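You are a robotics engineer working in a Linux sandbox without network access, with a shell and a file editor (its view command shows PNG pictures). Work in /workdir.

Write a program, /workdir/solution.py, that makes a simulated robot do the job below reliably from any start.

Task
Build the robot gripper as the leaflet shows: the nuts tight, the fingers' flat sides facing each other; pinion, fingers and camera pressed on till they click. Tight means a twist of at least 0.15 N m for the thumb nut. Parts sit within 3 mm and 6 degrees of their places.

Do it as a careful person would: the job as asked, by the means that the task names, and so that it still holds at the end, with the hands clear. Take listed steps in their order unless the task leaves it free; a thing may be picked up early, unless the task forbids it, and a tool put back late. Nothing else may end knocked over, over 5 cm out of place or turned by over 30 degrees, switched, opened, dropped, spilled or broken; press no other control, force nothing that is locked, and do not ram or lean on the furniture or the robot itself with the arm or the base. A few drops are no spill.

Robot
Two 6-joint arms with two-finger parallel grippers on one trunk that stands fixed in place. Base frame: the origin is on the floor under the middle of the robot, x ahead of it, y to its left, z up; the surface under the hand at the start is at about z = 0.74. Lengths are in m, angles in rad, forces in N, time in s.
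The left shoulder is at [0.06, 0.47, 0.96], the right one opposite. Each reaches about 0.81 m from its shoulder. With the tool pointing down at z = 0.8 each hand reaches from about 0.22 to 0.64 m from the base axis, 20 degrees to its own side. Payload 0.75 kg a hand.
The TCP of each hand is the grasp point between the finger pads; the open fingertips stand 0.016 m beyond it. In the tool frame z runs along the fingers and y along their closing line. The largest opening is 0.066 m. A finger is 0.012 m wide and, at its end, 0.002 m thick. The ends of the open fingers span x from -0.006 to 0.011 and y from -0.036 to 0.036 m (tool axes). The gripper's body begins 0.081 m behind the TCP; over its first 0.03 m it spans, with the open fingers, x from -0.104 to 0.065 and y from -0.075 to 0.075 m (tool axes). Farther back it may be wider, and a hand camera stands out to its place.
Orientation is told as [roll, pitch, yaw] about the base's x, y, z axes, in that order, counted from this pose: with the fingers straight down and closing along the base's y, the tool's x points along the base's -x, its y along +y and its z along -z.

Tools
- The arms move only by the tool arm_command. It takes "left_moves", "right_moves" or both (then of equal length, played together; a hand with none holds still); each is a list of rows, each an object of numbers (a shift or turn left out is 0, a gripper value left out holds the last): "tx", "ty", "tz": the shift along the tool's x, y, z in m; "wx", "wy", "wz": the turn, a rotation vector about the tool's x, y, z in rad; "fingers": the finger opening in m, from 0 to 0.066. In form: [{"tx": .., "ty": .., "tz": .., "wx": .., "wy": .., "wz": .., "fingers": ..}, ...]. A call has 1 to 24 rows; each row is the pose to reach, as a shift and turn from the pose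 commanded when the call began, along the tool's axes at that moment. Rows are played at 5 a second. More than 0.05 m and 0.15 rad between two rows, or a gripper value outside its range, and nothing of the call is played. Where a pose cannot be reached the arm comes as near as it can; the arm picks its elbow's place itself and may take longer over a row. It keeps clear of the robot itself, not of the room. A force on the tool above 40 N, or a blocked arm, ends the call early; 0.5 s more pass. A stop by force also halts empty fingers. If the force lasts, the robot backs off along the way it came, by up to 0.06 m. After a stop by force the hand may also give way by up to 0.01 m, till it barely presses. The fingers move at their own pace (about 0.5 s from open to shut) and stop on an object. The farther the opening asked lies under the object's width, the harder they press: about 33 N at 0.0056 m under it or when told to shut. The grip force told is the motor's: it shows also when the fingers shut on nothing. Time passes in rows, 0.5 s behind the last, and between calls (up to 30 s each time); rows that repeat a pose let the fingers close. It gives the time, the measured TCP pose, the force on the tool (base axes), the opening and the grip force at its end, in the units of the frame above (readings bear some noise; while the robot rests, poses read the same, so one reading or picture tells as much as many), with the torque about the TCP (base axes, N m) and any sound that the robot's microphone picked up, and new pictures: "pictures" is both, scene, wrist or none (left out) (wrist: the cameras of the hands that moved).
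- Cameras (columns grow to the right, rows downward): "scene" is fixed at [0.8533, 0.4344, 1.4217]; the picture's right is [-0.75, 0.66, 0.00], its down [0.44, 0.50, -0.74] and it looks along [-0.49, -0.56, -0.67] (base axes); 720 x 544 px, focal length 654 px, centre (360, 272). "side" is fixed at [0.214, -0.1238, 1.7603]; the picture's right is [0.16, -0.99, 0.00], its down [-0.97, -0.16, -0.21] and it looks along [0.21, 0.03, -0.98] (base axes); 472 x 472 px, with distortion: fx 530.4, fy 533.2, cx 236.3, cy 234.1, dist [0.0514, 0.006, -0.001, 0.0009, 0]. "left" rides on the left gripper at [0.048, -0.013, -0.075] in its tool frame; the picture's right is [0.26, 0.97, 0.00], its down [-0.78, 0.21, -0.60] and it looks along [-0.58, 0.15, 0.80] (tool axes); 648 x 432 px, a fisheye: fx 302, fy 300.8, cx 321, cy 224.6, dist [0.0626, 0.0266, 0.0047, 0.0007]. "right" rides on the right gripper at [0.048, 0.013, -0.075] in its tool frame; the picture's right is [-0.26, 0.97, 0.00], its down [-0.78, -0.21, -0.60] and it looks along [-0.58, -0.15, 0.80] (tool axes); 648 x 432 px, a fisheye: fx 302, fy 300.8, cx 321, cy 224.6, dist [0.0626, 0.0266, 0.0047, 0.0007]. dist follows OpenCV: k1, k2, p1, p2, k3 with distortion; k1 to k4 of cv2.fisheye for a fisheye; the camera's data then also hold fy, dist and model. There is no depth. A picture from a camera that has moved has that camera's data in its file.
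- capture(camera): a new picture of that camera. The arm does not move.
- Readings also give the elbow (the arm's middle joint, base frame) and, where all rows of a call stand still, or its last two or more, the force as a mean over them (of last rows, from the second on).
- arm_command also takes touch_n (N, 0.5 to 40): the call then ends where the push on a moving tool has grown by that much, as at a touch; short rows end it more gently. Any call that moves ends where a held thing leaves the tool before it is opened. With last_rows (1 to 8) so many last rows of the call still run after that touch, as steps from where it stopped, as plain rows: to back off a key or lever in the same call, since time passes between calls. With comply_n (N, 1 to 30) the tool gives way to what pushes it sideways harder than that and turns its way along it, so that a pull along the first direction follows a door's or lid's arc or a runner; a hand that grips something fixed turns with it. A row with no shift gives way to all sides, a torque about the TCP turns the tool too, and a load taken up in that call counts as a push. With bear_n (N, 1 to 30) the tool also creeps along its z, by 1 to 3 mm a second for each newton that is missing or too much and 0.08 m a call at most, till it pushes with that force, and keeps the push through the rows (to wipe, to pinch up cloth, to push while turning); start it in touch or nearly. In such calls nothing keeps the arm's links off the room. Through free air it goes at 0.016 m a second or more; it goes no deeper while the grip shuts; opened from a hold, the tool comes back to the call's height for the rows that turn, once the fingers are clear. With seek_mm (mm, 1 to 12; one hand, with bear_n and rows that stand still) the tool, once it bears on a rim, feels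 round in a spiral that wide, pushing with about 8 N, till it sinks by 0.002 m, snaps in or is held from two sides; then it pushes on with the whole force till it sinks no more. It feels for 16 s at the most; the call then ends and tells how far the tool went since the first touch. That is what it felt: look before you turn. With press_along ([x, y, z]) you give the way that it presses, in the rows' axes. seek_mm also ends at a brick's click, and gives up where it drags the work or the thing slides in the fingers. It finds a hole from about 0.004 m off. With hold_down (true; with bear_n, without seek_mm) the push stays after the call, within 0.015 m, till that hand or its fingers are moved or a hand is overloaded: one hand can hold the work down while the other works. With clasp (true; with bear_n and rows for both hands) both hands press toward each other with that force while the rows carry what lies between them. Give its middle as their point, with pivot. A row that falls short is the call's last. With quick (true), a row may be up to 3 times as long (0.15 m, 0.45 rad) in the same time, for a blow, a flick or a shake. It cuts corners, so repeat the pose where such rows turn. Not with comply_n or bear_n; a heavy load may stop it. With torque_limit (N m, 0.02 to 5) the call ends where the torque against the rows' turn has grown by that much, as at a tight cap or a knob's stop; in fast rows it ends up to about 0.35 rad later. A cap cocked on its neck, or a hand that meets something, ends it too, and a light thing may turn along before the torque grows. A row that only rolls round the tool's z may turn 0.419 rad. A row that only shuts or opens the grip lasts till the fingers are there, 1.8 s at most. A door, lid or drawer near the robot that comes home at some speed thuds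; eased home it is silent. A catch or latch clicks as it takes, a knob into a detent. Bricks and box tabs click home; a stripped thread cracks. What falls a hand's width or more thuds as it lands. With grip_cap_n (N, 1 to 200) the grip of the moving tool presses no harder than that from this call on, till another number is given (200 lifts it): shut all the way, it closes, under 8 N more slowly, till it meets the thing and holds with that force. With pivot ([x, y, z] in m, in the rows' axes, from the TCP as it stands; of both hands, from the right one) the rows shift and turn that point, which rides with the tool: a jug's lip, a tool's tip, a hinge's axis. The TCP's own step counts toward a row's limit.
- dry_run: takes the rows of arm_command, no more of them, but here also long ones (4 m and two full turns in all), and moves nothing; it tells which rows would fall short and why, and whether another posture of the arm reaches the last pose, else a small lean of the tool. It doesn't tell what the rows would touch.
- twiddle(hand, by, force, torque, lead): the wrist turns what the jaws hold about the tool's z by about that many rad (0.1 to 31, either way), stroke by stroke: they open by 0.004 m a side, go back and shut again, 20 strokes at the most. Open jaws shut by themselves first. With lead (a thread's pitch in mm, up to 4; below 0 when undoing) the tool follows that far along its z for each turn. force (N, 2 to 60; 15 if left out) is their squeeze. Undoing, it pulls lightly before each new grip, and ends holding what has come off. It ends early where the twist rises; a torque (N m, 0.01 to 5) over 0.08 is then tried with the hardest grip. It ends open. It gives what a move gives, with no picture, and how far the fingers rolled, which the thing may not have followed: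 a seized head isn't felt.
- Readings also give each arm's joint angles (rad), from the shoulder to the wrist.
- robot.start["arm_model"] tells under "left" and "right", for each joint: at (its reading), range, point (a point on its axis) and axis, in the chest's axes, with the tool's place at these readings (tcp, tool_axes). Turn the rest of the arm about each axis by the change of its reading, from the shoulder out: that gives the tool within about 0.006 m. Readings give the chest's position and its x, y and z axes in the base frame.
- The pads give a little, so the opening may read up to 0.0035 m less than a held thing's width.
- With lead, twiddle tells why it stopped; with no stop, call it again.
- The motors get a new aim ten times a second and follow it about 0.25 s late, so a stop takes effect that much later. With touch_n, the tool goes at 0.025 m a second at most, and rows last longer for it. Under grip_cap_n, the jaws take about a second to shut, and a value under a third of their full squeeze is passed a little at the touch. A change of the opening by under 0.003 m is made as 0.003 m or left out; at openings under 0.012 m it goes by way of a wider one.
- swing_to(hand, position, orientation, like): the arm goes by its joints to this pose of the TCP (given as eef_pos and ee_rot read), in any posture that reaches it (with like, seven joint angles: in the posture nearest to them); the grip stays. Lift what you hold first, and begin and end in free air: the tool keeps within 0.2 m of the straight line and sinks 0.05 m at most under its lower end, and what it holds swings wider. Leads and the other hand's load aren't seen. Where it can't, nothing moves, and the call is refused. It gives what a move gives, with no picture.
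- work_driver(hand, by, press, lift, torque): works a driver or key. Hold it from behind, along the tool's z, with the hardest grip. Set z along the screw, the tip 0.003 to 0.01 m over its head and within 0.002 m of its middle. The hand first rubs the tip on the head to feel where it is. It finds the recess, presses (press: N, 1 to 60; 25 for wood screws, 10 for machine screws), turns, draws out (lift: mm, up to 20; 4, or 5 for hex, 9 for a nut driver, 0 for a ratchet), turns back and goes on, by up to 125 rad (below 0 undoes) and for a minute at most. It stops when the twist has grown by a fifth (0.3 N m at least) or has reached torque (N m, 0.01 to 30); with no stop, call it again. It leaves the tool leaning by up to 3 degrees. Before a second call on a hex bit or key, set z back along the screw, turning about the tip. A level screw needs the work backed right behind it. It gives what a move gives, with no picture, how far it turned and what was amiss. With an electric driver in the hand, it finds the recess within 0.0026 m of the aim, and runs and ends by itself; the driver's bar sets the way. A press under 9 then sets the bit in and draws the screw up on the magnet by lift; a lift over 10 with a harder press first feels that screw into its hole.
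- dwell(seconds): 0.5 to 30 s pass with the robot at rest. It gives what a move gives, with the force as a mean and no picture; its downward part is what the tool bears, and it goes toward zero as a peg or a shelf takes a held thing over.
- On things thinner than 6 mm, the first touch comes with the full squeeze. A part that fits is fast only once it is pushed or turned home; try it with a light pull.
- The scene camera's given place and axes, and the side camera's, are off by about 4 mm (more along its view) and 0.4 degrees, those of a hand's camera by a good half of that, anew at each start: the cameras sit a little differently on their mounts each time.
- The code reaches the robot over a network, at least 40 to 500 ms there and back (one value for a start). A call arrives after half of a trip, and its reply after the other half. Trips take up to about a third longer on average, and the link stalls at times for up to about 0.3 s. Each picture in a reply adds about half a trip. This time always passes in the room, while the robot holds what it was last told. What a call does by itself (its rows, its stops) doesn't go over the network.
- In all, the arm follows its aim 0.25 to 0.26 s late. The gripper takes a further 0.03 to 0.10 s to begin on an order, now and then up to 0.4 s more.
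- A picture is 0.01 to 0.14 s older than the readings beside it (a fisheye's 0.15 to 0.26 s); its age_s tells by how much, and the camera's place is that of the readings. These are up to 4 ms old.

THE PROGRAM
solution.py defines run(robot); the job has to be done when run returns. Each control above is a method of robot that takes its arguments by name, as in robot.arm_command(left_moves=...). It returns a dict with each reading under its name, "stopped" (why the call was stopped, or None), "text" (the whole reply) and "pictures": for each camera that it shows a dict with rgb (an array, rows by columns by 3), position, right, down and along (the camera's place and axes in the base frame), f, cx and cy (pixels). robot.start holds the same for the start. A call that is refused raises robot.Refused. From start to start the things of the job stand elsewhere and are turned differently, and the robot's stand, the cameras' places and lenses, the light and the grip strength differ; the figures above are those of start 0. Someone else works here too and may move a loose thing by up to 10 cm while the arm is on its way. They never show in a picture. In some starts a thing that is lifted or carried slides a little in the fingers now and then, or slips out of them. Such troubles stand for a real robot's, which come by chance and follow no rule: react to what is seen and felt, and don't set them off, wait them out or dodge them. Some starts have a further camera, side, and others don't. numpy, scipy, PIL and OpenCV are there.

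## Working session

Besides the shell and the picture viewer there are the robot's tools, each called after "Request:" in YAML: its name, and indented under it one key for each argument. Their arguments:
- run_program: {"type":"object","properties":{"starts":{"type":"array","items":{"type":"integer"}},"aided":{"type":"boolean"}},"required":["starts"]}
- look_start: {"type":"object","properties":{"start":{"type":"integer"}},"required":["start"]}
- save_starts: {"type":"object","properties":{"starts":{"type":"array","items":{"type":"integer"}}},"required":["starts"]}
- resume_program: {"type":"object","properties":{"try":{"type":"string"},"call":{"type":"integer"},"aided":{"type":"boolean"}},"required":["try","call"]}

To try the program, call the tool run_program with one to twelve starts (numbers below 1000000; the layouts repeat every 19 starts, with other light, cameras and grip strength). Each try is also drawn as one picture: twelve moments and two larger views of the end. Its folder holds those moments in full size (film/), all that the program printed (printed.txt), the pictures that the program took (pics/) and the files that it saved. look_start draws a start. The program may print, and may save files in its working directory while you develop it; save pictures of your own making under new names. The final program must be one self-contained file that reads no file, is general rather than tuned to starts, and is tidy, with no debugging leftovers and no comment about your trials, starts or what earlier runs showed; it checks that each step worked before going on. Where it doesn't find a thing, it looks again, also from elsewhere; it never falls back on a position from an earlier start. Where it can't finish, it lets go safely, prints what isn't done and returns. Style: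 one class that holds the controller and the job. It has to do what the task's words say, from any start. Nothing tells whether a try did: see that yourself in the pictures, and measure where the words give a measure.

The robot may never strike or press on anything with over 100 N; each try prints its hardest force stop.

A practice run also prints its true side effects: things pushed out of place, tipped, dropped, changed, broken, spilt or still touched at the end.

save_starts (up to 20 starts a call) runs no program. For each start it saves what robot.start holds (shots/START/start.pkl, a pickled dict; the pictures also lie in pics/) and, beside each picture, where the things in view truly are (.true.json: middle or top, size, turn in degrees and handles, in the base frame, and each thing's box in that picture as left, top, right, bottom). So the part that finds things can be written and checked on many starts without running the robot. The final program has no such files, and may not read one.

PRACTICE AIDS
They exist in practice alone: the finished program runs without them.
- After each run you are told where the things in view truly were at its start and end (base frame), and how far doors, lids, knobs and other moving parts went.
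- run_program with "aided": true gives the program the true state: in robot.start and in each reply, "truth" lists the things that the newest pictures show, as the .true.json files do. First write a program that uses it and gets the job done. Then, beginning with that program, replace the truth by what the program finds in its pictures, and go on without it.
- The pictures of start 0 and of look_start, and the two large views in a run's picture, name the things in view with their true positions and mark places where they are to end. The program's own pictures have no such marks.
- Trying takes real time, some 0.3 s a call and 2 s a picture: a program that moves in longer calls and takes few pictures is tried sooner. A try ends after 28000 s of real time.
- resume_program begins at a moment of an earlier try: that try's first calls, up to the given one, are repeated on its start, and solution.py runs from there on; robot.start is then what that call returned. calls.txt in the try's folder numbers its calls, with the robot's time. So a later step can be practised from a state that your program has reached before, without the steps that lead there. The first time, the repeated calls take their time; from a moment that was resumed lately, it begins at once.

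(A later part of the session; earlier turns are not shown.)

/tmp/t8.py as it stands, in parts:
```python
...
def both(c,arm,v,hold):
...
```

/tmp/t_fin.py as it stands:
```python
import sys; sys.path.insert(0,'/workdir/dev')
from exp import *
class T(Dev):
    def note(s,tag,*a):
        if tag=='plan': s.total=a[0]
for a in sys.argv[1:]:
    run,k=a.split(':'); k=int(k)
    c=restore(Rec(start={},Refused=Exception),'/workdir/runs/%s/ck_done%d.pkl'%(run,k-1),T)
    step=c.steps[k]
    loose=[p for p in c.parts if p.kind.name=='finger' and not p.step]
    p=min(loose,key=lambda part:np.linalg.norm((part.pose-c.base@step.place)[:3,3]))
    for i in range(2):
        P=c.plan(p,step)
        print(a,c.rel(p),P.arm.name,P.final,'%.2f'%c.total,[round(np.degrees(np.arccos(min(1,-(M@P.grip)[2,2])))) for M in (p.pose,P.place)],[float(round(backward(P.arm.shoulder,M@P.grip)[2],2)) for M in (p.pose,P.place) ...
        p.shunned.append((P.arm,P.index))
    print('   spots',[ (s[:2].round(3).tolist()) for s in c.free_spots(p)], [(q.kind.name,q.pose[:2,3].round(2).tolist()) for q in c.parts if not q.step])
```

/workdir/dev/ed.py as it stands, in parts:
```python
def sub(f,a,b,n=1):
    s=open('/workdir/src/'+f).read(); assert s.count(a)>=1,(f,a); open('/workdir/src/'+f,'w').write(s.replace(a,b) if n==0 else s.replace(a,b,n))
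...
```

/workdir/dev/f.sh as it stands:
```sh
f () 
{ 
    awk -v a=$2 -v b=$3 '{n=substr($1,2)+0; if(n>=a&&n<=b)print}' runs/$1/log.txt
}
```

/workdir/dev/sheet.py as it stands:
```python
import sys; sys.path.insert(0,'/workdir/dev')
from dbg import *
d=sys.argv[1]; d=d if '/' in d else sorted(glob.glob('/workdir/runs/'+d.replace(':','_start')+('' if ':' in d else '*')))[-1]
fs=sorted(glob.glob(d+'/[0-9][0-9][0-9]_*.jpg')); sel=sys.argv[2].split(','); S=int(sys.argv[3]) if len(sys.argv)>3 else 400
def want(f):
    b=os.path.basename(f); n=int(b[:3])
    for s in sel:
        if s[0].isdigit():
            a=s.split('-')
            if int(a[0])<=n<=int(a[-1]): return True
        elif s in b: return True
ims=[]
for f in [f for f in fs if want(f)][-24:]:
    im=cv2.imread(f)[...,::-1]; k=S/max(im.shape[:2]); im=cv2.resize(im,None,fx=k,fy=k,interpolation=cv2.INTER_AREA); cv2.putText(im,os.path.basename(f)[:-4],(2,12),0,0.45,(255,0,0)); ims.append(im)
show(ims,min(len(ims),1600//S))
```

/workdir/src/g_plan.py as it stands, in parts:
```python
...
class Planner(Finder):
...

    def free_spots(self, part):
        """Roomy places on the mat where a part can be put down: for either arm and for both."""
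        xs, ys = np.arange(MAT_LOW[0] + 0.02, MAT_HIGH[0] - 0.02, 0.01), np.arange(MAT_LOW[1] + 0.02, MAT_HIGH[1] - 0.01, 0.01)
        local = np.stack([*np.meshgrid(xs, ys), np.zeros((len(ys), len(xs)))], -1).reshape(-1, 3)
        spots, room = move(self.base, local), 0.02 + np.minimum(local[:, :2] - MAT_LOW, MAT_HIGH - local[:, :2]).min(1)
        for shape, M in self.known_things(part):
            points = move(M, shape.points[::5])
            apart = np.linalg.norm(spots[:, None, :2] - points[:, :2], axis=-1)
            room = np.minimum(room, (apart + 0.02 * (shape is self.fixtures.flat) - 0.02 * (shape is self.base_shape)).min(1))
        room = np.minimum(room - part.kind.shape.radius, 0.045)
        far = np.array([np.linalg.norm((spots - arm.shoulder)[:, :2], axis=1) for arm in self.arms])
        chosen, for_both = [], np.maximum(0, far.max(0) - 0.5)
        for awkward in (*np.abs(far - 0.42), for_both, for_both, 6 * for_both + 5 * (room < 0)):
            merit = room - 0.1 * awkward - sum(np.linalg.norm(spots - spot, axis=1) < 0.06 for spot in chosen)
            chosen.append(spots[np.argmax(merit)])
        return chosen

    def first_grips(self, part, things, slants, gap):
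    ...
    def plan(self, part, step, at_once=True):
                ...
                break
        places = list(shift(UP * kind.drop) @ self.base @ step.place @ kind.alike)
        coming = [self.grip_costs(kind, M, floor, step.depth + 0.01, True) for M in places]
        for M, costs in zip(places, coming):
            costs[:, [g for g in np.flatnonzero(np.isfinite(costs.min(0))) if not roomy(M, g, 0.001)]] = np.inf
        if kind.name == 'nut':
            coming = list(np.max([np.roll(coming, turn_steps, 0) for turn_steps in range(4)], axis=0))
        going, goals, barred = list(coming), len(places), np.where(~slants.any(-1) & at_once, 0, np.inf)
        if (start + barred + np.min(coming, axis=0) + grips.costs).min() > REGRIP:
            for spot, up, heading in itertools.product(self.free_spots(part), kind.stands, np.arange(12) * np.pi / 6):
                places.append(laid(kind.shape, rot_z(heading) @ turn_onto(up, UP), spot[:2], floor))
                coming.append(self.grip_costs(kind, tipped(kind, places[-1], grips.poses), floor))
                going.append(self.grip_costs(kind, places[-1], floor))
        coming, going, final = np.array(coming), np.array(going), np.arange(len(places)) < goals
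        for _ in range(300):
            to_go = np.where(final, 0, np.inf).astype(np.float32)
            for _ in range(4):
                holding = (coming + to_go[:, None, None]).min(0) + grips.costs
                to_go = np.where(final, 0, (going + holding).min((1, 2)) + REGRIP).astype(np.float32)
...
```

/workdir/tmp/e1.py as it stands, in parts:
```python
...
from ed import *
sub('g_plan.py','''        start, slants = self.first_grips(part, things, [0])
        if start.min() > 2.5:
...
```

```bash
cd /workdir && python - <<'EOF'
import sys; sys.path.insert(0,'dev')
from ed import *
sub('g_plan.py',"""        for awkward in (*np.abs(far - 0.42), for_both, for_both, 6 * for_both + 5 * (room < 0)):
            merit = room - 0.1 * awkward - sum(np.linalg.norm(spots - spot, axis=1) < 0.06 for spot in chosen)
            chosen.append(spots[np.argmax(merit)])
        return chosen
""","""        for awkward in (*np.abs(far - 0.42), for_both, for_both):
            taken = sum(np.linalg.norm(spots - spots[k], axis=1) < 0.06 for k in chosen)
            chosen.append(np.argmax(room - 0.1 * awkward - taken))
        if briefly and for_both[chosen].min() > 0.07:
            chosen.append(np.argmax(room - 0.6 * for_both - (room < 0.006)))
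        return spots[chosen]
""")
sub('g_plan.py','''    def free_spots(self, part):
        """Roomy places on the mat where a part can be put down: for either arm and for both."""
''','''    def free_spots(self, part, briefly=False):
        """Roomy places on the mat for a part: for either arm and for both; for a brief rest, if need be, a tighter one."""
''')
sub('g_plan.py',"itertools.product(self.free_spots(part), kind.stands, np.arange(12) * np.pi / 6):","itertools.product(spots, kind.stands, np.arange(12) * np.pi / 6):")
sub('g_plan.py',"""> REGRIP:
""","""> REGRIP:
            spots = self.free_spots(part, at_once)
""")
EOF
sed -i 's/c.free_spots(p)/c.free_spots(p,True)/' /tmp/t_fin.py; python /tmp/t_fin.py 043_start80:11 043_start80:12 040_start68:12 042_start86:12 040_start67:12 035_start10:12; cat src/i_fit.py
```

```text
043_start80:11 [ -30. -155.   31.] right False 1.55 [0, 0] [0.81, 0.76] [ 0.37 -0.01  0.75] up 1.0
043_start80:11 [ -30. -155.   31.] right False 1.58 [7, 8] [0.93, 0.82] [ 0.37 -0.01  0.75] up 1.0
   spots [[0.412, -0.201], [0.348, 0.24], [0.523, -0.083], [0.523, -0.143], [0.374, -0.011]] [('finger', [0.44, -0.11]), ('finger', [0.44, -0.06]), ('camera', [0.42, 0.31]), ('pad', [0.33, -0.16]), ('pad', [0.32, -0.0])]
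043_start80:12 [ -30. -211.   33.] right False 1.51 [0, 0] [1.1, 0.81] [ 0.37 -0.01  0.75] up 1.0
043_start80:12 [ -30. -211.   33.] right False 1.51 [0, 0] [1.07, 0.81] [ 0.37 -0.01  0.75] up 1.0
   spots [[0.412, -0.201], [0.348, 0.24], [0.523, -0.083], [0.523, -0.143], [0.374, -0.011]] [('finger', [0.44, -0.11]), ('camera', [0.42, 0.31]), ('pad', [0.33, -0.16]), ('pad', [0.32, -0.0])]
040_start68:12 [ -29. -157.   31.] right False 1.50 [0, 0] [0.81, 0.94] [ 0.33 -0.    0.75] up 1.0
040_start68:12 [ -29. -157.   31.] right False 1.88 [23, 23] [1.23, 1.38] [ 0.33 -0.    0.75] up 1.0
   spots [[0.41, -0.202], [0.36, 0.258], [0.52, -0.082], [0.33, -0.002]] [('finger', [0.44, -0.06]), ('camera', [0.46, 0.29]), ('pad', [0.37, -0.08]), ('pad', [0.33, 0.07])]
042_start86:12 [ -32. -210.   32.] right False 1.78 [7, 8] [0.96, 0.74] [0.38 0.02 0.75] up 1.0
042_start86:12 [ -32. -210.   32.] right False 1.78 [8, 8] [1.15, 0.77] [0.38 0.02 0.75] up 1.0
   spots [[0.461, -0.252], [0.411, 0.238], [0.391, 0.178], [0.571, -0.131], [0.381, 0.018]] [('finger', [0.48, -0.16]), ('camera', [0.62, 0.14]), ('pad', [0.41, -0.03]), ('pad', [0.4, -0.06])]
040_start67:12 [ -32. -210.   31.] right False 1.79 [7, 8] [0.96, 0.74] [0.38 0.02 0.75] up 1.0
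040_start67:12 [ -32. -210.   31.] right False 1.79 [8, 8] [1.15, 0.77] [0.38 0.02 0.75] up 1.0
   spots [[0.461, -0.252], [0.422, 0.258], [0.392, 0.178], [0.571, -0.132], [0.381, 0.018]] [('finger', [0.48, -0.16]), ('camera', [0.63, 0.14]), ('pad', [0.4, -0.06]), ('pad', [0.41, -0.03])]
035_start10:12 [ -31. -210.   32.] right False 1.78 [7, 8] [1.16, 0.8] [0.38 0.02 0.75] up 1.0
035_start10:12 [ -31. -210.   32.] right False 1.78 [7, 8] [1.15, 0.77] [0.38 0.02 0.75] up 1.0
   spots [[0.461, -0.252], [0.411, 0.238], [0.391, 0.178], [0.571, -0.132], [0.381, 0.018]] [('finger', [0.49, -0.16]), ('camera', [0.63, 0.14]), ('pad', [0.4, -0.06]), ('pad', [0.41, -0.03])]
from h_hand import *


class Fitter(Handler):

    # ------------------------------------------------------------ watching the work

    def on_slider(self, slider):
        """The fitted parts that ride on one of the racks, or for 0 those that are fixed on the base."""
        return [step.part for step in self.steps if step.part and step.slider == slider]

    def assembly(self, *without):
        """The base and the fitted parts, with their poses in the base's axes."""
        return [(self.base_shape, np.eye(4))] + [(step.part.kind.shape, step.part.place) for step in self.steps
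                                                 if step.part and not any(step.part is part for part in without)]

    def held(self, view, base):
        """What the hand of a view holds, with its pose in the base's axes."""
        load = view.arm.load
        return [(load.kind.shape, inverse(base) @ view.tool @ load.hold)] if load else []

    def set_place(self, part, offset):
        part.place = shift(offset) @ part.goal
        part.pose = self.base @ part.place

    def sight_assembly(self, view, guess):
        """The pose of the base by a picture of it and of the parts that are fixed on it; the guess if too little shows.

        The base stands level, so only half of the guess's tilt is carried over."""
        guess = nudged(guess, np.r_[0, 0, 0, 0.5 * turn_vector(turn_onto(guess[:3, 2], UP))], move(guess, UP * 0.06))
        sliding = self.on_slider(-1) + self.on_slider(1)
        others = [(shape, guess @ N) for shape, N in self.held(view, guess) + [(part.kind.shape, part.place) for part in sliding]]
        bodies, sights = self.assembly(*sliding), [(view, view.camera)]
        found = fit(bodies, guess, sights, np.repeat([0.002, 0.01], 3), (5, 4, 3, 2, 1.5, 1, 1), None, others)
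        if found.support < 0.45 and found.count > 50:
            for start in [self.base] + [shift(0.003 * way) @ guess for way in (X, -X, Y, -Y, UP)]:
                other = fit(bodies, start, sights, np.repeat([0.003, 0.03], 3), (7, 5, 3, 2, 1.5, 1, 1), None, others)
                found = max(found, other, key=lambda item: item.support)
        self.note('assembly', view, found, guess)
        return found.pose if found.support > 0.3 and found.count > 50 else guess

    def keep_up_with(self, seen):
        """Take the base to be where it is seen, if that shows that the mat has been pushed aside."""
        way = (seen - self.base)[:3, 3] * (1, 1, 0)
        if np.linalg.norm(way) > 3 * MM:
            self.base = pose(rot_z(np.arctan2(seen[1, 0], seen[0, 0])), self.base[:3, 3] + way)
            self.note('log', 'REBASE', way * 1e3)
            for step in self.steps:
                if step.part:
                    step.part.pose = self.base @ step.part.place

    def slid_by(self, slider):
        """How far along the track a rack is known to be from its place."""
        return sum((part.place - part.goal)[1, 3] for part in self.on_slider(slider)[:1])

    def sight_slider(self, view, base, slider):
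        """The displacement of a rack, with what is on it, from its place; None if the picture does not show it."""
        group, camera, ys = self.on_slider(slider), inverse(base) @ view.camera, slider * np.arange(-13, 11) * MM
        bodies, others = [(part.kind.shape, part.goal) for part in group], self.assembly(*group) + self.held(view, base)
        patch = make_patch(view, camera, move(group[0].goal, group[0].kind.shape.middle), 0.048, 100)
        counts, sums = colour_fills(patch, [[(shape, shift(Y * y) @ N) for shape, N in bodies] for y in ys], others)
        best = np.argmax(sums - 1.5 * np.abs(ys - self.slid_by(slider)) / MM)
        found = fit(bodies, shift(Y * ys[best]), [(view, camera)], (0.0004, 0.0015, 0.0004, 0.004, 0.008, 0.01),
                    (3, 2, 1.5, 1, 1), None, others)
        self.note('slider', view, base, slider, found, bodies, ys[best], counts[best], sums[best])
        if sums[best] < 30 + 0.25 * counts[best]:
            return None
        for part in group:
            self.set_place(part, Y * (move(found.pose, PEG * (1, slider, 1))[1] - PEG[1] * slider))
        return found.pose

    def sight_part(self, view, base, part):
        """By a picture: whether a fitted part is there at all, and whether it sits where it should."""
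        shape, camera, others = part.kind.shape, inverse(base) @ view.camera, self.assembly(part)
        found = fit([(shape, np.eye(4))], part.place, [(view, camera)], np.repeat([0.002, 0.03], 3), (5, 4, 3, 2, 1.5, 1, 1),
                    None, others)
        patch = make_patch(view, camera, move(found.pose, shape.middle), 1.1 * shape.radius, 64)
        (count,), (total,) = colour_fills(patch, [[(shape, found.pose)]], others)
        off = np.linalg.norm(move(found.pose, shape.middle) - move(part.place, shape.middle))
        there = found.support + 0.4 * total / (count + 30) > 0.5 and found.count > 30
        self.note('placed', view, part, found, base, total / (count + 30))
        return there, there and off < 3 * MM and unlike(part.kind, found.pose, part.place) < 0.1 + 0.1 * part.kind.round

    def check_part(self, part, views, strictly=True):
        """Tell by these views, and if they leave doubt by further ones, whether a fitted part is on its place."""
        for k in range(3):
            if k == len(views):
                views.append(self.close_view(part, views))
            base = self.sight_assembly(views[k], self.base)
            for slider in filter(self.on_slider, (-1, 1)):
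                self.sight_slider(views[k], base, slider)
            if self.sight_part(views[k], base, part)[strictly]:
                return True
        return False

    def confirm(self, step, views):
        """Count a fitted part as loose again if it is not seen on its place."""
        part = step.part
        if not self.check_part(part, views, not part.kind.clicks and step.name not in ('nut', 'pad') and step.doubts < 2):
            part.step, step.part, step.done = None, None, False
            step.doubts += 1
            raise Trouble(f'the {step.name} is not on its place')

    def observe(self, arm, job):
        """From the last picture: how far the held part is from its goal, in the base's axes."""
        view = self.hand_view(arm)
        self.check_hold(arm, view)
        job.base = self.sight_assembly(view, job.base)
        if job.step.slider and self.on_slider(job.step.slider):
            seen, mouth = self.sight_slider(view, job.base, job.step.slider), job.place[:3, 3] + UP * job.step.depth
            way = Y * self.slid_by(job.step.slider) if seen is None else move(seen, mouth) - mouth
            job.goal = shift(way * (1, 1, 0)) @ job.place
        return self.misplacement(arm, job)

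    def misplacement(self, arm, job):
        at = inverse(job.base) @ arm.tool @ arm.load.hold
        return np.r_[at[:3, 3] - job.goal[:3, 3], turn_vector(at[:3, :3] @ job.goal[:3, :3].T)]

    # ------------------------------------------------------------ fitting a part

    def joints_for(self, arm, job, offset):
        """The joint angles that put the held part at an offset from its goal, by what was learnt so far."""
        M = shift(offset) @ job.goal
        return backward(arm.shoulder, self.base @ nudged(M, job.bias, M[:3, 3]) @ inverse(arm.load.hold))

    def push(self, arm, force):
        """The lead of the joints that makes the hand press its part down with a force."""
        return -force * jacobian(arm.shoulder, arm.q, (arm.tool @ arm.load.hold)[:3, 3])[2] / STIFFNESS

    def land(self, arm, job, aside, high, low, in_air=False):
        """Hop to one height over the goal and come down to another, each joint always from the same side; learn from it."""
        top, end = (self.joints_for(arm, job, np.r_[aside, height]) for height in (high, low))
        if top[2] < 0.2 or not np.isfinite(strain(arm, end)) and not job.landings:
            raise Trouble(f'the {job.step.name} cannot reach its place as it is held')
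        (sag, friction), level = leads(arm, end), np.array([1, 0, 0, 1, 0, 1])
        drag = friction * np.where(level, 1, np.sign(end - top))
        rise = backward(arm.shoulder, shift((0, 0, max(0, high - self.misplacement(arm, job)[2]))) @ arm.tool)
        aims = [rise + sag - drag * (1 - level)] * 2 + [top + sag - drag * (1 + level)]
        n = int((high - low) / 0.002) + 1
        aims += [top + (end - top) * k / n + sag + drag * (1 - 3 * level * max(0, 1 - k / 3)) for k in range(1, n + 1)]
        meant, hold = shift(np.r_[aside, low]) @ job.goal, arm.load.hold
        self.drive(arm, aims + aims[-1:], pictures='wrist')
        off = self.observe(arm, job)
        at = inverse(job.base) @ arm.tool @ hold
        error = np.r_[(at - meant)[:2, 3], np.clip((at - meant)[2, 3], -0.005, 0.005) * in_air,
                      turn_vector(at[:3, :3] @ meant[:3, :3].T)]
        limit = np.repeat([0.008, 0.06], 3)
        job.bias = np.clip(job.bias - error * max(0.35, 0.8 / (1 + job.landings / 2)), -limit, limit)
        job.landings += 1
        self.note('try', job, off, arm, aside)
        return off

    def approach(self, arm, job):
        """Bring the held part just over its goal; gives how far it is from that goal."""
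        depth, at_goal = job.step.depth, self.base @ job.goal @ inverse(arm.load.hold)
        self.travel(arm, shift((0, 0, depth + 0.018)) @ at_goal, rest=1, pictures='wrist')
        self.observe(arm, job)
        self.keep_up_with(job.base)
        for _ in range(3):
            off = self.land(arm, job, (0, 0), depth + 0.015, depth + 0.007, True)
            if abs(off[2] - depth - 0.007) < 0.005 or job.step.name == 'nut':
                break
        return off

    def likely_spots(self, misses):
        """Where to try next, beside where the goal is seen: the likeliest spot that the misses so far leave."""
        steps = np.linspace(-2.5, 2.5, 21) * MM
        grid = np.stack(np.meshgrid(steps, steps), -1)
        chance = np.exp(-0.5 * (grid ** 2).sum(-1) / (0.7 * MM) ** 2)
        for miss in misses:
            chance *= 1 - 0.7 * np.exp(-0.5 * ((grid - miss) ** 2).sum(-1) / (0.45 * MM) ** 2)
        return grid.reshape(-1, 2)[cv2.GaussianBlur(chance, (0, 0), 2).argmax()]

    def engage(self, arm, job):
        """Set the part down on its place again and again till it goes in, and let it sink; gives the height left."""
        depth = job.step.depth
        while job.landings < 20 and (job.landings < 4 or self.has_room(arm, job)):
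            off = self.land(arm, job, self.likely_spots(job.misses), depth + 0.007, depth - 0.006)
            left, aside = off[2], np.hypot(*off[:2])
            if self.has_clicked(job):
                return 0
            job.misses.append(off[:2])
            if job.step.name == 'pad' and left > depth + 0.002:
                self.learn_from_rim(arm, job, left)
            if left < depth - 0.0022 and aside < job.kind.play:
                left = self.sink(arm, job, left)
                if left < off[2] - 0.003 or left < job.kind.drop + 0.003 or self.has_clicked(job):
                    return left
            if left < depth - 0.0012 and aside < job.kind.snug:
                return left
        raise Trouble(f'the {job.step.name} does not go on')

    def learn_from_rim(self, arm, job, height):
        """A part that stands on the rim of its place is at the rim's height; put its distance from the camera right by that."""
        sight = unit(move(arm.load.hold, job.kind.shape.middle) - arm.mount[:3, 3])
        excess = np.clip(height - job.step.depth + 0.5 * MM, -0.005, 0.005)
        arm.load.hold = shift(sight * excess / max(0.6, -arm.tool[2, :3] @ sight)) @ arm.load.hold
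        job.misses = []

    def has_room(self, arm, job):
        """Whether the fingers, as they now hold the part, can follow it all the way to its place."""
        tool = self.base @ shift(UP * job.kind.drop) @ job.goal @ inverse(arm.load.hold)
        return self.clearance(arm, tool, arm.load.width, self.obstacles(), False) > -1.5 * MM

    def has_clicked(self, job):
        return job.kind.clicks and 'snap' in self.sounds

    def sink(self, arm, job, height):
        """Lower a part that has gone in till it meets something; gives the height left."""
        start, whole = arm.tool, height - job.kind.drop + (0 if job.kind.drop else 0.003)
        stages = max(1, int(np.ceil(whole / 0.007)))
        for k in range(stages):
            a, b = (shift(-UP * max(whole, 0) * i / stages) @ start for i in (k, k + 1))
            self.follow(arm, self.straight(arm, a, b, 0.002), rest=1)
            if arm.tool[2, 3] - b[2, 3] > 0.0045:
                break
        self.note('sink', job, arm, height - start[2, 3] + arm.tool[2, 3])
        return height - start[2, 3] + arm.tool[2, 3]

    def press(self, arm, job, left):
        """Press the part home, harder stage by stage till it clicks if it is one that does; tells whether it is home."""
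        start, lead = arm.tool, self.lag(arm) - leads(arm, arm.q)[0]
        for force in job.kind.forces:
            if self.has_clicked(job) or arm.force[2] > 32 or (start - arm.tool)[2, 3] > max(left, 0) + 0.004 + job.kind.snug:
                break
            q = backward(arm.shoulder, shift(UP * (arm.tool - start)[2, 3]) @ start)
            before, lead = lead, self.push(arm, force)
            stopped = self.send(arm, [q + leads(arm, q)[0] + before + (lead - before) * share for share in (0.4, 0.7, 1, 1)])
            self.note('press', job, arm, force, (arm.tool - start)[2, 3])
            if stopped or force > 20 and left - (start - arm.tool)[2, 3] > job.step.depth - 0.003 > 0.005:
                break
        self.relax(arm, pictures='wrist')
        if job.kind.clicks:
            return self.has_clicked(job)
        off = self.observe(arm, job)
        self.note('home', job, off, arm)
        if job.kind.snug and off[2] > job.step.depth / 2:
            self.learn_from_rim(arm, job, off[2])
            return False
        return np.hypot(*off[:2]) < job.kind.play and (job.kind.snug or -0.004 < off[2] < job.kind.drop + 0.0035)

    def fit_part(self, step):
        arm, goal = self.fetch(step)
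        arm.load.job = Rec(step=step, kind=arm.load.kind, base=self.base, place=goal, goal=goal, bias=np.r_[UP * 0.0015, 0, 0, 0],
                           landings=0, misses=[], caught=False)
        self.note('fetched', step, arm, arm.load.job)
        self.finish_part(arm, arm.load.job)

    def finish_part(self, arm, job):
        self.sounds = ''
        if job.step.name == 'nut':
            return self.start_nut(arm, job)
        self.approach(arm, job)
        if not any(self.press(arm, job, self.engage(arm, job)) for _ in range(5 if job.kind.snug else 3)):
            raise Trouble(f'the {job.step.name} does not go home')
        self.leave(arm, job)
        self.glide(arm, self.raised(arm, arm.tool, 0.02), fingers=WIDEST, rest=1, pictures='wrist')
        self.confirm(job.step, [self.hand_view(arm)])

    def leave(self, arm, job):
        """Let go of a part that is on its place."""
        part, step = arm.load.part, job.step
        gap = next((gap for gap in (0.005, 0.003) if self.clearance(
            arm, arm.tool, min(WIDEST, arm.load.width + 2 * gap), self.obstacles(), False) > MM), 0.002)
        offset = Y * self.slid_by(step.slider) + UP * NUT_RUN * (step.name == 'nut')
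        part.step, step.part, part.goal = step, part, job.place
        try:
            self.let_go(arm, gap)
        finally:
            self.set_place(part, offset)

    # ------------------------------------------------------------ the racks' places along the track

    def straddle(self, point, opening):
        """The arm, and its tool's pose, whose fingers stand best to both sides of a point along the track."""
        options, things = [], self.obstacles()
        for arm, yaw, tilt in itertools.product(self.arms, (0, np.pi), (0, 0.15, -0.15, 0.3, -0.3, 0.45, -0.45, 0.6, -0.6)):
            R = rot_z(yaw) @ DOWN @ rot_y(tilt)
            tool = self.base @ pose(R, point - R @ PADS)
            cost = strain(arm, backward(arm.shoulder, np.array([tool, shift(UP * 0.05) @ tool]))).max() + 2 * tilt ** 2
            options.append((cost + 0.1 * arm.parked, arm, tool))
        for cost, arm, tool in sorted(options, key=lambda option: option[0]):
            if np.isfinite(cost) and self.clearance(arm, tool, opening, things) > 0.5 * MM:
                return arm, tool
        raise Trouble('no hand has room to shift the rack')

    def align_slider(self, slider, play):
        """Bring a rack back to its place along the track, between the closing fingers of an empty hand."""
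        width = 0.018 if len(self.on_slider(slider)) > 1 else 0.0096
        for _ in range(6):
            y = self.slid_by(slider)
            if abs(y) < play:
                return
            left = y - np.clip(y, -0.007, 0.007)
            target, opening = PEG * (1, slider, 1) + Y * left, width + 2 * (abs(y - left) + 0.004)
            arm, tool = self.straddle(target, opening)
            view = self.look_from(arm, tool @ shift((0, 0, -0.025)), fingers=opening)
            base = self.sight_assembly(view, self.base)
            self.sight_slider(view, base, slider)
            if abs(self.slid_by(slider) - y) > 0.0015 or abs(self.slid_by(slider)) < play:
                continue
            if not self.come_down(arm, shift(move(base, target) - move(self.base, target)) @ tool):
                raise Trouble('the hand met something beside the rack')
            for _ in range(3):
                base = self.sight_assembly(self.look_again(arm), base)
                aside = (move(inverse(base) @ arm.tool, PADS) - target)[1]
                if abs(aside) < 0.6 * MM:
                    break
                self.glide(arm, shift(-aside * base[:3, 1]) @ arm.tool, rest=1)
            self.work_fingers(arm, width)
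            self.note('nudge', arm, y, aside)
            self.work_fingers(arm, opening)
            for part in self.on_slider(slider):
                self.set_place(part, Y * left)
            self.glide(arm, arm.tool @ shift((0, 0, -0.025)), rest=1, pictures='wrist')
            view = self.hand_view(arm)
            self.sight_slider(view, self.sight_assembly(view, base), slider)
        if abs(self.slid_by(slider)) > play + MM:
            raise Trouble('a rack does not stay on its place')
```

```bash
cd /workdir && . dev/f.sh; f 043_start122 640 700 | grep -v "assembly\|slider\|hold sup" | cut -c1-170 | head -40; sed -n 618,624p runs/043_start122/calls.log | cut -c1-500; python dev/sheet.py 043:122 244-245 500
```

```text
[640 1840] shut right [ 0.5 -1.4  0.8  0.2  0.   0.1] open 16.7 of 18.0 32.0
[641 1842] ck held13 641
[643 1852] TRY pad 1 [-2.5 -0.6] aim [0. 0.] z 8.5 [-0.4 -0.3  0.2] enc 907.1 Fz 2.1 bias [2.  0.6 0.3] 
[644 1856] TRY pad 2 [ 2.3 -0.5] aim [0. 0.] z 4.3 [-1.  -0.5 -0.2] enc 902.2 Fz 15.6 bias [0.4 0.3 0.3] 
[645 1860] TRY pad 3 [-0.2  0.3] aim [0. 0.] z -2.1 [ 0.8  0.2 -0. ] enc 900.6 Fz 3.8 bias [0.5 0.3 0.3] 
[646 1862] PRESS 12 dz -0.5 F [ 2.3  1.8 10.7] 
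[647 1864] PRESS 22 dz -12.2 F [2.9 3.1 9.5] 
[648 1865] PRESS 22 dz -15.9 F [ 4.1  4.5 19.7] 
[649 1866] HOME [-0.5 -0.9 -1.1] [ 0.1  0.8 -0.2] F [-4.8 -3.7 -2.5] False
[652 1871] PLACED pad sup 0.75 n 122 fill 0.78 [-0.2  0.6  1.7] [ 0.4  0.  -0.2] #273
[652 1871] DONE 13 pad cpu 121 mem 242
[652 1871] ck done13 652
[653 1875] inspect pad 0.97 rival 0.63 tilt 0 [  18. -157.   11.] #274
[653 1875] open end 1.46 1
[653 1875] MOVE pad right final [8, 8] elbow [np.float64(1.55), np.float64(0.87)] w 18 [ 0.  0. 11.]
[654 1879] hover 0.99 [ 0.   0.1  0.3 -0.  -0.6 -1.6] #275
[654 1879] open end 1.61 1
[655 1881] down [ 0.9  0.  -0.6  0.2  0.1  0.1]
[656 1882] shut right [ 1.1 -1.1 -0.6  0.3  0.2  0.2] open 16.7 of 18.0 31.7
[657 1884] ck held14 657
[659 1892] TRY pad 1 [-2.5  0.7] aim [0. 0.] z 9.4 [ 0.5 -0.4 -0.3] enc 908.9 Fz 2.0 bias [ 2.1 -0.4 -0.4] 
[660 1896] TRY pad 2 [ 0.6 -1.9] aim [0. 0.] z 1.6 [ 0.4 -0.8  0.1] enc 901.6 Fz 12.5 bias [ 1.4  0.1 -0.4] 
[661 1900] TRY pad 3 [0.3 0.6] aim [0. 0.] z -4.2 [-0.3  0.4 -0.1] enc 895.3 Fz 3.7 bias [ 1.5  0.2 -0.4] 
[664 1905] SINK left 1.2 F [-4.8 -4.7  7.5] [ 1 22  9 -4 -2  3] 
[665 1907] PRESS 12 dz -0.2 F [-1.8 -1.8  9.3] 
[666 1908] PRESS 22 dz -0.5 F [ 5.6  6.2 21. ] 
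[667 1910] PRESS 22 dz -0.6 F [-0.1  0.8 20.7] 
[668 1911] HOME [0.5 0.4 1.7] [0.3 0.3 0. ] F [-7.4 -6.9 -2.4] False
[671 1916] PLACED pad sup 0.72 n 122 fill 0.74 [-0.2  0.3  1.7] [ 0.6  0.5 -0.3] #295
[671 1916] DONE 14 pad cpu 126 mem 242
[671 1916] ck done14 671
[673 1921] anchor left True [0 0 0 0 0 0]
[674 1924] inspect camera 0.87 rival 0.70 tilt 90 [  6. 401.   1.] #296
[675 1930] inspect camera 0.86 rival 0.75 tilt 90 [  6. 401.   1.] #297
[675 1930] MOVE camera left down [45, 40] elbow [np.float64(1.96), np.float64(0.87)] w 26 [ 0.  0. 22.]
[677 1941] hover 0.92 [-0.3  0.8  1.3  0.9  0.  -0.5] #298
[678 1943] down [ 0.2  0.1 -0.2  0.   0.   0.2]
[679 1945] shut left [ 0.8 -0.2  0.9 -0.1  0.2  0.2] open 24.9 of 26.0 31.9
[686 1964] inspect camera 0.97 rival 0.88 tilt 0 [-123.  121.   21.] #301
[686 1964] MOVE camera right final [8, 8] elbow [np.float64(0.97), np.float64(1.27)] w 26 [ 0.  0. 22.]
618 1779.4 arm_command 
619 1781.6 arm_command 
620 1782.7 arm_command ['stops so far: 1, the hardest at 40 N', 'stopped in row 1 (right hand): the force on the tool passed its limit at 40 N (the readings are from after the stop); the commanded pose is now the measured one']
621 1783.7 swing_to ['stops so far: 1, the hardest at 40 N']
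622 1784.8 arm_command ['stops so far: 1, the hardest at 40 N']
623 1786.6 arm_command ['stops so far: 1, the hardest at 40 N']
624 1789.2 arm_command ['stops so far: 1, the hardest at 40 N']
```

View /workdir/runs/043_start122/film.png

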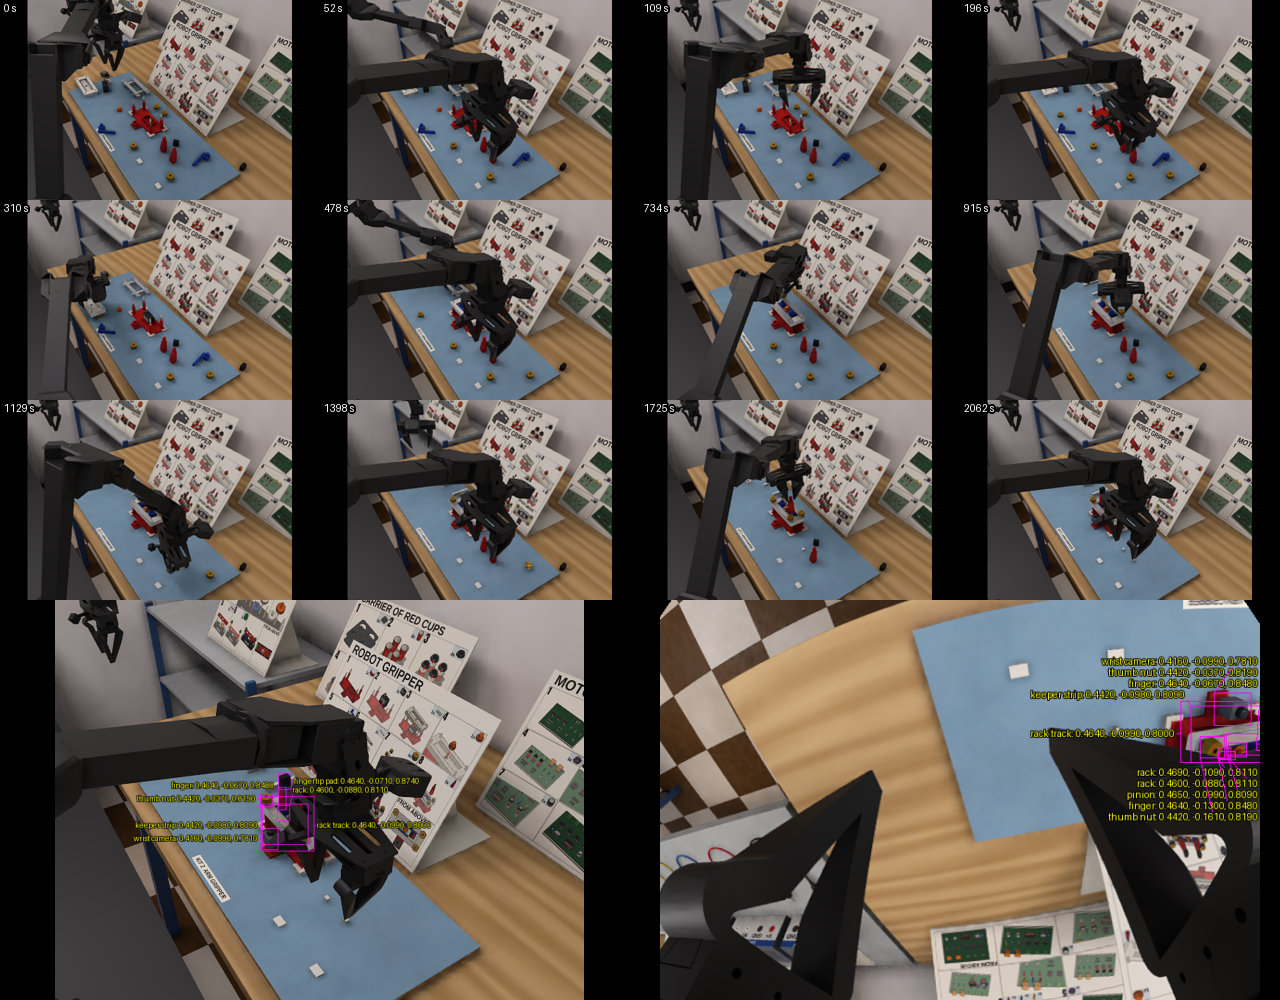

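```bash
cd /workdir && cat dev/build.py && python dev/build.py && wc -l tmp/final.py && awk 'length>130 {print FILENAME": "FNR": "length}' tmp/final.py && python -m pyflakes tmp/final.py 2>&1 | head; sed -n 1,60p tmp/final.py
```

```text
"""src/*.py -> one tidy file (default tmp/final.py)"""
import glob,re,sys,ast
out=sys.argv[1] if len(sys.argv)>1 else '/workdir/tmp/final.py'
HEAD='''"""Builds the robot gripper of the leaflet with two arms.

The base serves as a calibration target for the arms and their cameras. The loose parts are found by their colours
and edges, turned over on the mat where no single grip takes them to their place, and fitted under the hand camera.
Every step is checked by sight, sound or twist, and taken again if it did not work.
"""
'''
tops,bodies=[],[]
for f in sorted(glob.glob('/workdir/src/?_*.py')):
    s=re.sub(r'^from \w+ import \*\n+','',open(f).read())
    s=re.sub(r'class Trouble\(Exception\):\n.*\n+','',s)
    m=re.match(r'class \w+(\(\w+\))?:\n+',s)
    (bodies if m else tops).append((s[m.end():] if m else s).rstrip('\n'))
body='\n\n'.join(bodies)
body=re.sub(r'\n\n    def note\(self, \*what\):\n        pass','',body)
body=re.sub(r'\n *self\.note\(.*','',body).replace('Trouble','RuntimeError')
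text=HEAD+'\n\n\n'.join(tops)+'\n\n\n# ---------------------------------------------------------------- the controller and the job\n\nclass GripperBuilder:\n    """Moves the arms, keeps track of the parts and works through the leaflet."""\n\n'+body+'\n\n\ndef run(robot):\n    GripperBuilder(robot).run()\n'
open(out,'w').write(text)
tree=ast.parse(text)
names=[n.id for n in ast.walk(tree) if isinstance(n,ast.Name) and isinstance(n.ctx,ast.Load)]+[n.attr for n in ast.walk(tree) if isinstance(n,ast.Attribute) and isinstance(n.ctx,ast.Load)]
defs=[n.name for n in ast.walk(tree) if isinstance(n,ast.FunctionDef)]
for d in set(defs):
    if d not in names and d not in('__init__',): print('unused def',d)
cls=[n for n in tree.body if isinstance(n,ast.ClassDef)][0]; ms=[n.name for n in cls.body if isinstance(n,ast.FunctionDef)]
for d in set(ms):
    if ms.count(d)>1: print('double',d)
for n in tree.body:
    if isinstance(n,ast.Assign):
        for t in ast.walk(n.targets[0]):
            if isinstance(t,ast.Name) and t.id not in names: print('unused const',t.id)
for fn in ast.walk(tree):
    if isinstance(fn,ast.FunctionDef):
        ld={n.id for n in ast.walk(fn) if isinstance(n,ast.Name) and isinstance(n.ctx,ast.Load)}
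        for v in {n.id for n in ast.walk(fn) if isinstance(n,ast.Name) and isinstance(n.ctx,ast.Store)}|{a.arg for a in fn.args.args}:
            if v not in ld and v not in('_','self'): print('unused local',fn.name,v)
for a in {n.attr for n in ast.walk(tree) if isinstance(n,ast.Attribute) and isinstance(n.ctx,ast.Store)}|{k.arg for n in ast.walk(tree) if isinstance(n,ast.Call) and getattr(n.func,'id','')=='Rec' for k in n.keywords}:
    if a not in names: print('unused attr',a)
L=text.split('\n'); print(len(L),'lines; longest',max(map(len,L)),'over 130:',[i+1 for i,l in enumerate(L) if len(l)>130])
unused attr None
2335 lines; longest 137 over 130: [875, 898, 1277, 1297, 1355, 1532, 1708]
2334 tmp/final.py
tmp/final.py: 875: 133
tmp/final.py: 898: 135
tmp/final.py: 1277: 131
tmp/final.py: 1297: 132
tmp/final.py: 1355: 132
tmp/final.py: 1532: 137
tmp/final.py: 1708: 131
python3.13: No module named pyflakes
"""Builds the robot gripper of the leaflet with two arms.

The base serves as a calibration target for the arms and their cameras. The loose parts are found by their colours
and edges, turned over on the mat where no single grip takes them to their place, and fitted under the hand camera.
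Every step is checked by sight, sound or twist, and taken again if it did not work.
"""
import itertools
from types import SimpleNamespace as Rec
import cv2
import numpy as np
from scipy.optimize import least_squares
from scipy.spatial import ConvexHull
from scipy.spatial.transform import Rotation

MM = 0.001
UP = np.array([0.0, 0.0, 1.0])


# ---------------------------------------------------------------- rigid motions

def unit(v):
    v = np.asarray(v, float)
    return v / (np.linalg.norm(v, axis=-1, keepdims=True) + 1e-12)


def turn(w):
    """Rotation matrix of a rotation vector."""
    return cv2.Rodrigues(np.array(w, float))[0]


def turn_vector(R):
    return Rotation.from_matrix(R).as_rotvec()


def angle_of(R):
    return float(np.arccos(np.clip((np.trace(R[:3, :3]) - 1) / 2, -1, 1)))


def rot_x(a):
    return turn([a, 0, 0])


def rot_y(a):
    return turn([0, a, 0])


def rot_z(a):
    return turn([0, 0, a])


def pose(R=None, p=None):
    M = np.eye(4)
    if R is not None:
        M[:3, :3] = R
    if p is not None:
        M[:3, 3] = p
    return M


def shift(p):
```

```bash
cd /workdir && for n in 875 898 1277 1297 1355 1532 1708; do sed -n "${n}p" tmp/final.py; done; sed -n 1,58p src/d_kit.py; sed -n 1,64p src/c_arm.py
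```

```text
                part=None, done=False, doubts=0, turned=0, firm_at=None) for number, (name, R, p, depth, slider) in enumerate(steps)]
                name=name, side=side, aim=read, anchored=False, zero=np.zeros(6), load=None, parked=False, gain=np.ones(3, np.float32),
        keep = (lengths < 0.45) & ((local[:, :2] > WORK_LOW) & (local[:, :2] < WORK_HIGH)).all(1) & (before_leaflet(local) > -0.01)
            floor = floor + RAIL_TOP * (np.abs(move(inverse(self.base), points) - self.fixtures.rails.middle)[:, :2] < 0.044).all(1)
        found = fit([(kind.shape, np.eye(4))], M, [(view, view.camera)], spread, (wide, 4, 3, 3, 2, 1.5, 1, 1), kind.colour, others)
        jaws = rows[:, :3] @ (JAW.corners * (1, 0, 1)).T - np.abs(rows[:, 1:2]) * (JAW.corners[:, 1] + grips.widths[:, None] / 2 + 0.004)
        found = max(fits, key=lambda item: item.support + 0.03 * (item is fits[0]) - 0.3 * angle_of(inverse(load.hold) @ item.pose)
from c_arm import *


# ---------------------------------------------------------------- the kit

MAT_TOP, MAT_THICKNESS = 0.75, 0.01
MAT_LOW, MAT_HIGH = np.array([-0.185, -0.36]), np.array([0.115, 0.36])
WORK_LOW, WORK_HIGH = np.array([-0.21, -0.46]), np.array([0.2, 0.46])
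RAIL_TOP = 0.012
STUDS = [(x, y) for x in (22.5, -22.5) for y in (62, -62)]
X, Y = np.eye(3)[:2]
LEVEL_SPREAD, LEANING_SPREAD = (0.004, 0.004, 0.0015, 0.02, 0.02, 0.2), (0.006, 0.006, 0.006, 0.12, 0.12, 0.2)
REGRIP, SLANT_WIDTH = 1.5, 0.016
SLANTS = np.array([(angle, roll, pitch) for roll in (0, 0.1, -0.1, 0.2, -0.2) for pitch in (0, 0.065)
                   for angle in (0, 0.2, -0.2, 0.35, -0.35, 0.5, -0.5, 0.6, -0.6, 0.7, -0.7, 0.8, -0.8)])
PEG, WORKING_PLAY, FINAL_PLAY = np.array([0, 32, 74.5]) * MM, 3.5 * MM, 1.5 * MM
PITCH, NUT_RUN, NUT_GRIP, NUT_OPENING, STROKE_STEP, TIGHT = 0.001, 0.0062, 0.011, 0.031, 0.13, 0.26
NUT_HELD, FULL_RUN = (0.016, 0.0235), 0.93 * 2 * np.pi * NUT_RUN / PITCH


def base_shape():
    solids = [block(-30, 30, -74, 74, 0, 6, 4), block(-62, -29, -16, 16, 0, 6)]
    solids += frame((-15.4, 15.4, -36.9, 14.9), (-12.4, 12.4, -33.9, 11.9), 6, 18)
    solids += frame((-57.1, -40.8, -10.2, 10.2), (-53.2, -44.7, -6.25, 6.25), 6, 20)
    solids += [rod(x, y, 6, 6, 42) for x, y in STUDS]
    red = make_shape(solids, step=1.5, colours=('red',))
    for x, y in STUDS:
        a, b = np.sign([x, y])
        solids += [rod(x, y, 2.9, 42, 67.4), rod(x, y, 2.9, 67.4, 68.4, 2),
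                   block(*sorted([a * 30.4, a * 38.4]), *sorted([b * 56.4, b * 74.4]), 0, 8),
                   block(*sorted([a * 12.4, a * 38.4]), *sorted([b * 74.4, b * 82.4]), 0, 8)]
    return make_shape(solids, step=1.5, colours=('red', 'white')), red


def fixture_shapes():
    """What is fixed on the mat: the holders of the keepers, the camera and the fingers, and what lies flat."""
    solids = dict(rails=[block(30, 106, y - 4, y + 4, 0, 12) for y in (180, 260)], socket=[block(-24, -6, 309, 331, 0, 14)],
                  pegs=[block(-34.5, -27, y - 3.7, y + 3.7, 0, 8) for y in (-155, -210)],
                  flat=[block(-127, -111, y - 11, y + 11, 0, 1) for y in (-152, -262)] + [block(-180, -162, -67, 67, 0, 0.5)])
    return Rec(**{name: make_shape(own, step=3, colours=('white', 'grey', 'black')) for name, own in solids.items()})


def before_leaflet(points):
    """How far points in the base's axes stay from the leaflet, which leans back behind the middle of the mat."""
    return np.maximum((0.15 - points[..., 0]) * 0.92 + (points[..., 2] + MAT_THICKNESS) * 0.39, np.abs(points[..., 1]) - 0.25)


def part_shapes():
    rim = outline(-30, 30, -74, 74, 0, 4)
    ends = [np.vstack([rim[:10], [[-30, 52, 0], [30, 52, 0]]]), np.vstack([rim[10:], [[30, -52, 0], [-30, -52, 0]]])]
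    track = [block(-30, 30, -74, 74, 0, 4, 4), block(17.3, 30, -53, 53, 4, 15), block(-30, -17.3, -53, 53, 4, 15),
             block(-9, 9, -53, 53, 4, 8)] + [(e + [0, 0, 4], e + [0, 0, 15]) for e in ends]
    track_holes = [(circle(x, y, z, 3.4), s) for x, y in STUDS for z, s in ((15, 1), (0, -1))]
    return {
        'servo': make_shape([block(-11.9, 11.9, -22.4, 22.4, 0, 33.9, 1), rod(0, 11, 4, 33.9, 45), rod(0, 11, 2.9, 45, 50.6)],
                            [(circle(x, y, 34.2, 1.5, 12), 1) for x in (9, -9) for y in (19.5, -19.5)]),
        'track': make_shape(track, track_holes + [(circle(0, 0, 8, 5.3), 1), (circle(0, 0, 0, 5.3), -1)], 1.5),
        'pinion': make_shape([rod(0, 0, 10.35, 0, 6.6), rod(0, 0, 6.35, 6.6, 15.8)], [(circle(0, 0, 0, 3.15), -1)]),
from b_vision import *


# ---------------------------------------------------------------- the arm

UPPER_ARM, FOREARM, HAND = 0.30594, 0.3, 0.1998
FLANGE = np.array([[0, 0, 1], [0, 1, 0], [-1, 0, 0]], float)
DOWN = np.diag([-1.0, 1.0, -1.0])
WIDEST = 0.066
BENCH_EDGE = np.array([0.135, 0, -0.09])
PADS = np.array([2.5, 0, 12]) * MM
ARM_SAG, HAND_SAG = np.array([[0, 0.04, 0.032, 0, 0, 0], [0, 0.002, 0, 0.008, 0.0065, 0]])
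FRICTION, LOAD_FRICTION = np.array([[0.0024, 0, 0.007, 0.003, 0.0033, 0.0027], [0, 0.029, 0, 0, 0, 0]])
STIFFNESS = np.array([50, 265, 227, 78, 40, 10.0])


def spins(axis, angles):
    """Rotation matrices about a coordinate axis for an array of angles."""
    i, j = (axis + 1) % 3, (axis + 2) % 3
    R = np.zeros(np.shape(angles) + (3, 3))
    R[..., axis, axis] = 1
    R[..., i, i] = R[..., j, j] = np.cos(angles)
    R[..., j, i] = np.sin(angles)
    R[..., i, j] = -R[..., j, i]
    return R


def forward(shoulder, q):
    """Tool poses for joint angles (..., 6)."""
    upper = spins(2, q[..., 0]) @ spins(1, q[..., 1])
    fore = upper @ spins(1, q[..., 2])
    hand = fore @ spins(0, q[..., 3]) @ spins(1, q[..., 4]) @ spins(0, q[..., 5])
    M = np.zeros(q.shape[:-1] + (4, 4))
    M[..., :3, :3] = hand @ FLANGE
    M[..., :3, 3] = shoulder + UPPER_ARM * upper[..., 0] + FOREARM * fore[..., 0] + HAND * hand[..., 0]
    M[..., 3, 3] = 1
    return M


def backward(shoulder, M):
    """Joint angles for tool poses (..., 4, 4); beyond its reach the arm comes out straight."""
    w = M[..., :3, 3] - HAND * M[..., :3, 2] - shoulder
    d = np.linalg.norm(w, axis=-1)
    waist = np.arctan2(w[..., 1], w[..., 0])
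    elbow = np.arccos(np.clip((d * d - UPPER_ARM ** 2 - FOREARM ** 2) / (2 * UPPER_ARM * FOREARM), -1, 1))
    lift = -np.arcsin(w[..., 2] / d) - np.arctan2(FOREARM * np.sin(elbow), UPPER_ARM + FOREARM * np.cos(elbow))
    W = spins(1, -lift - elbow) @ spins(2, -waist) @ M[..., :3, :3] @ FLANGE.T
    return np.stack([waist, lift, elbow, np.arctan2(W[..., 1, 0], -W[..., 2, 0]),
                     np.arccos(np.clip(W[..., 0, 0], -1, 1)), np.arctan2(W[..., 0, 1], W[..., 0, 2])], -1)


def jacobian(shoulder, q, point):
    """Shift of a point that rides with the tool, and the tool's turn, per radian of each joint."""
    M = forward(shoulder, q + np.vstack([np.zeros(6), 1e-6 * np.eye(6)]))
    D = (M[1:] @ inverse(M[0]) - np.eye(4)) * 1e6
    return np.vstack([(D @ np.r_[point, 1])[:, :3].T, D[:, 2, 1], D[:, 0, 2], D[:, 1, 0]])


def leads(arm, q):
    """How far the commands have to lead the joints in a posture: against the arm's weight, and against friction."""
    J = jacobian(arm.shoulder, q, move(forward(arm.shoulder, q), (0, 0, -HAND)))
    hand = np.cross(J[3:].T, forward(arm.shoulder, q)[:3, 2])[:, 2]
    return ARM_SAG * J[2] + HAND_SAG * hand, FRICTION + LOAD_FRICTION * np.abs(J[2] + 0.1 * hand)
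```

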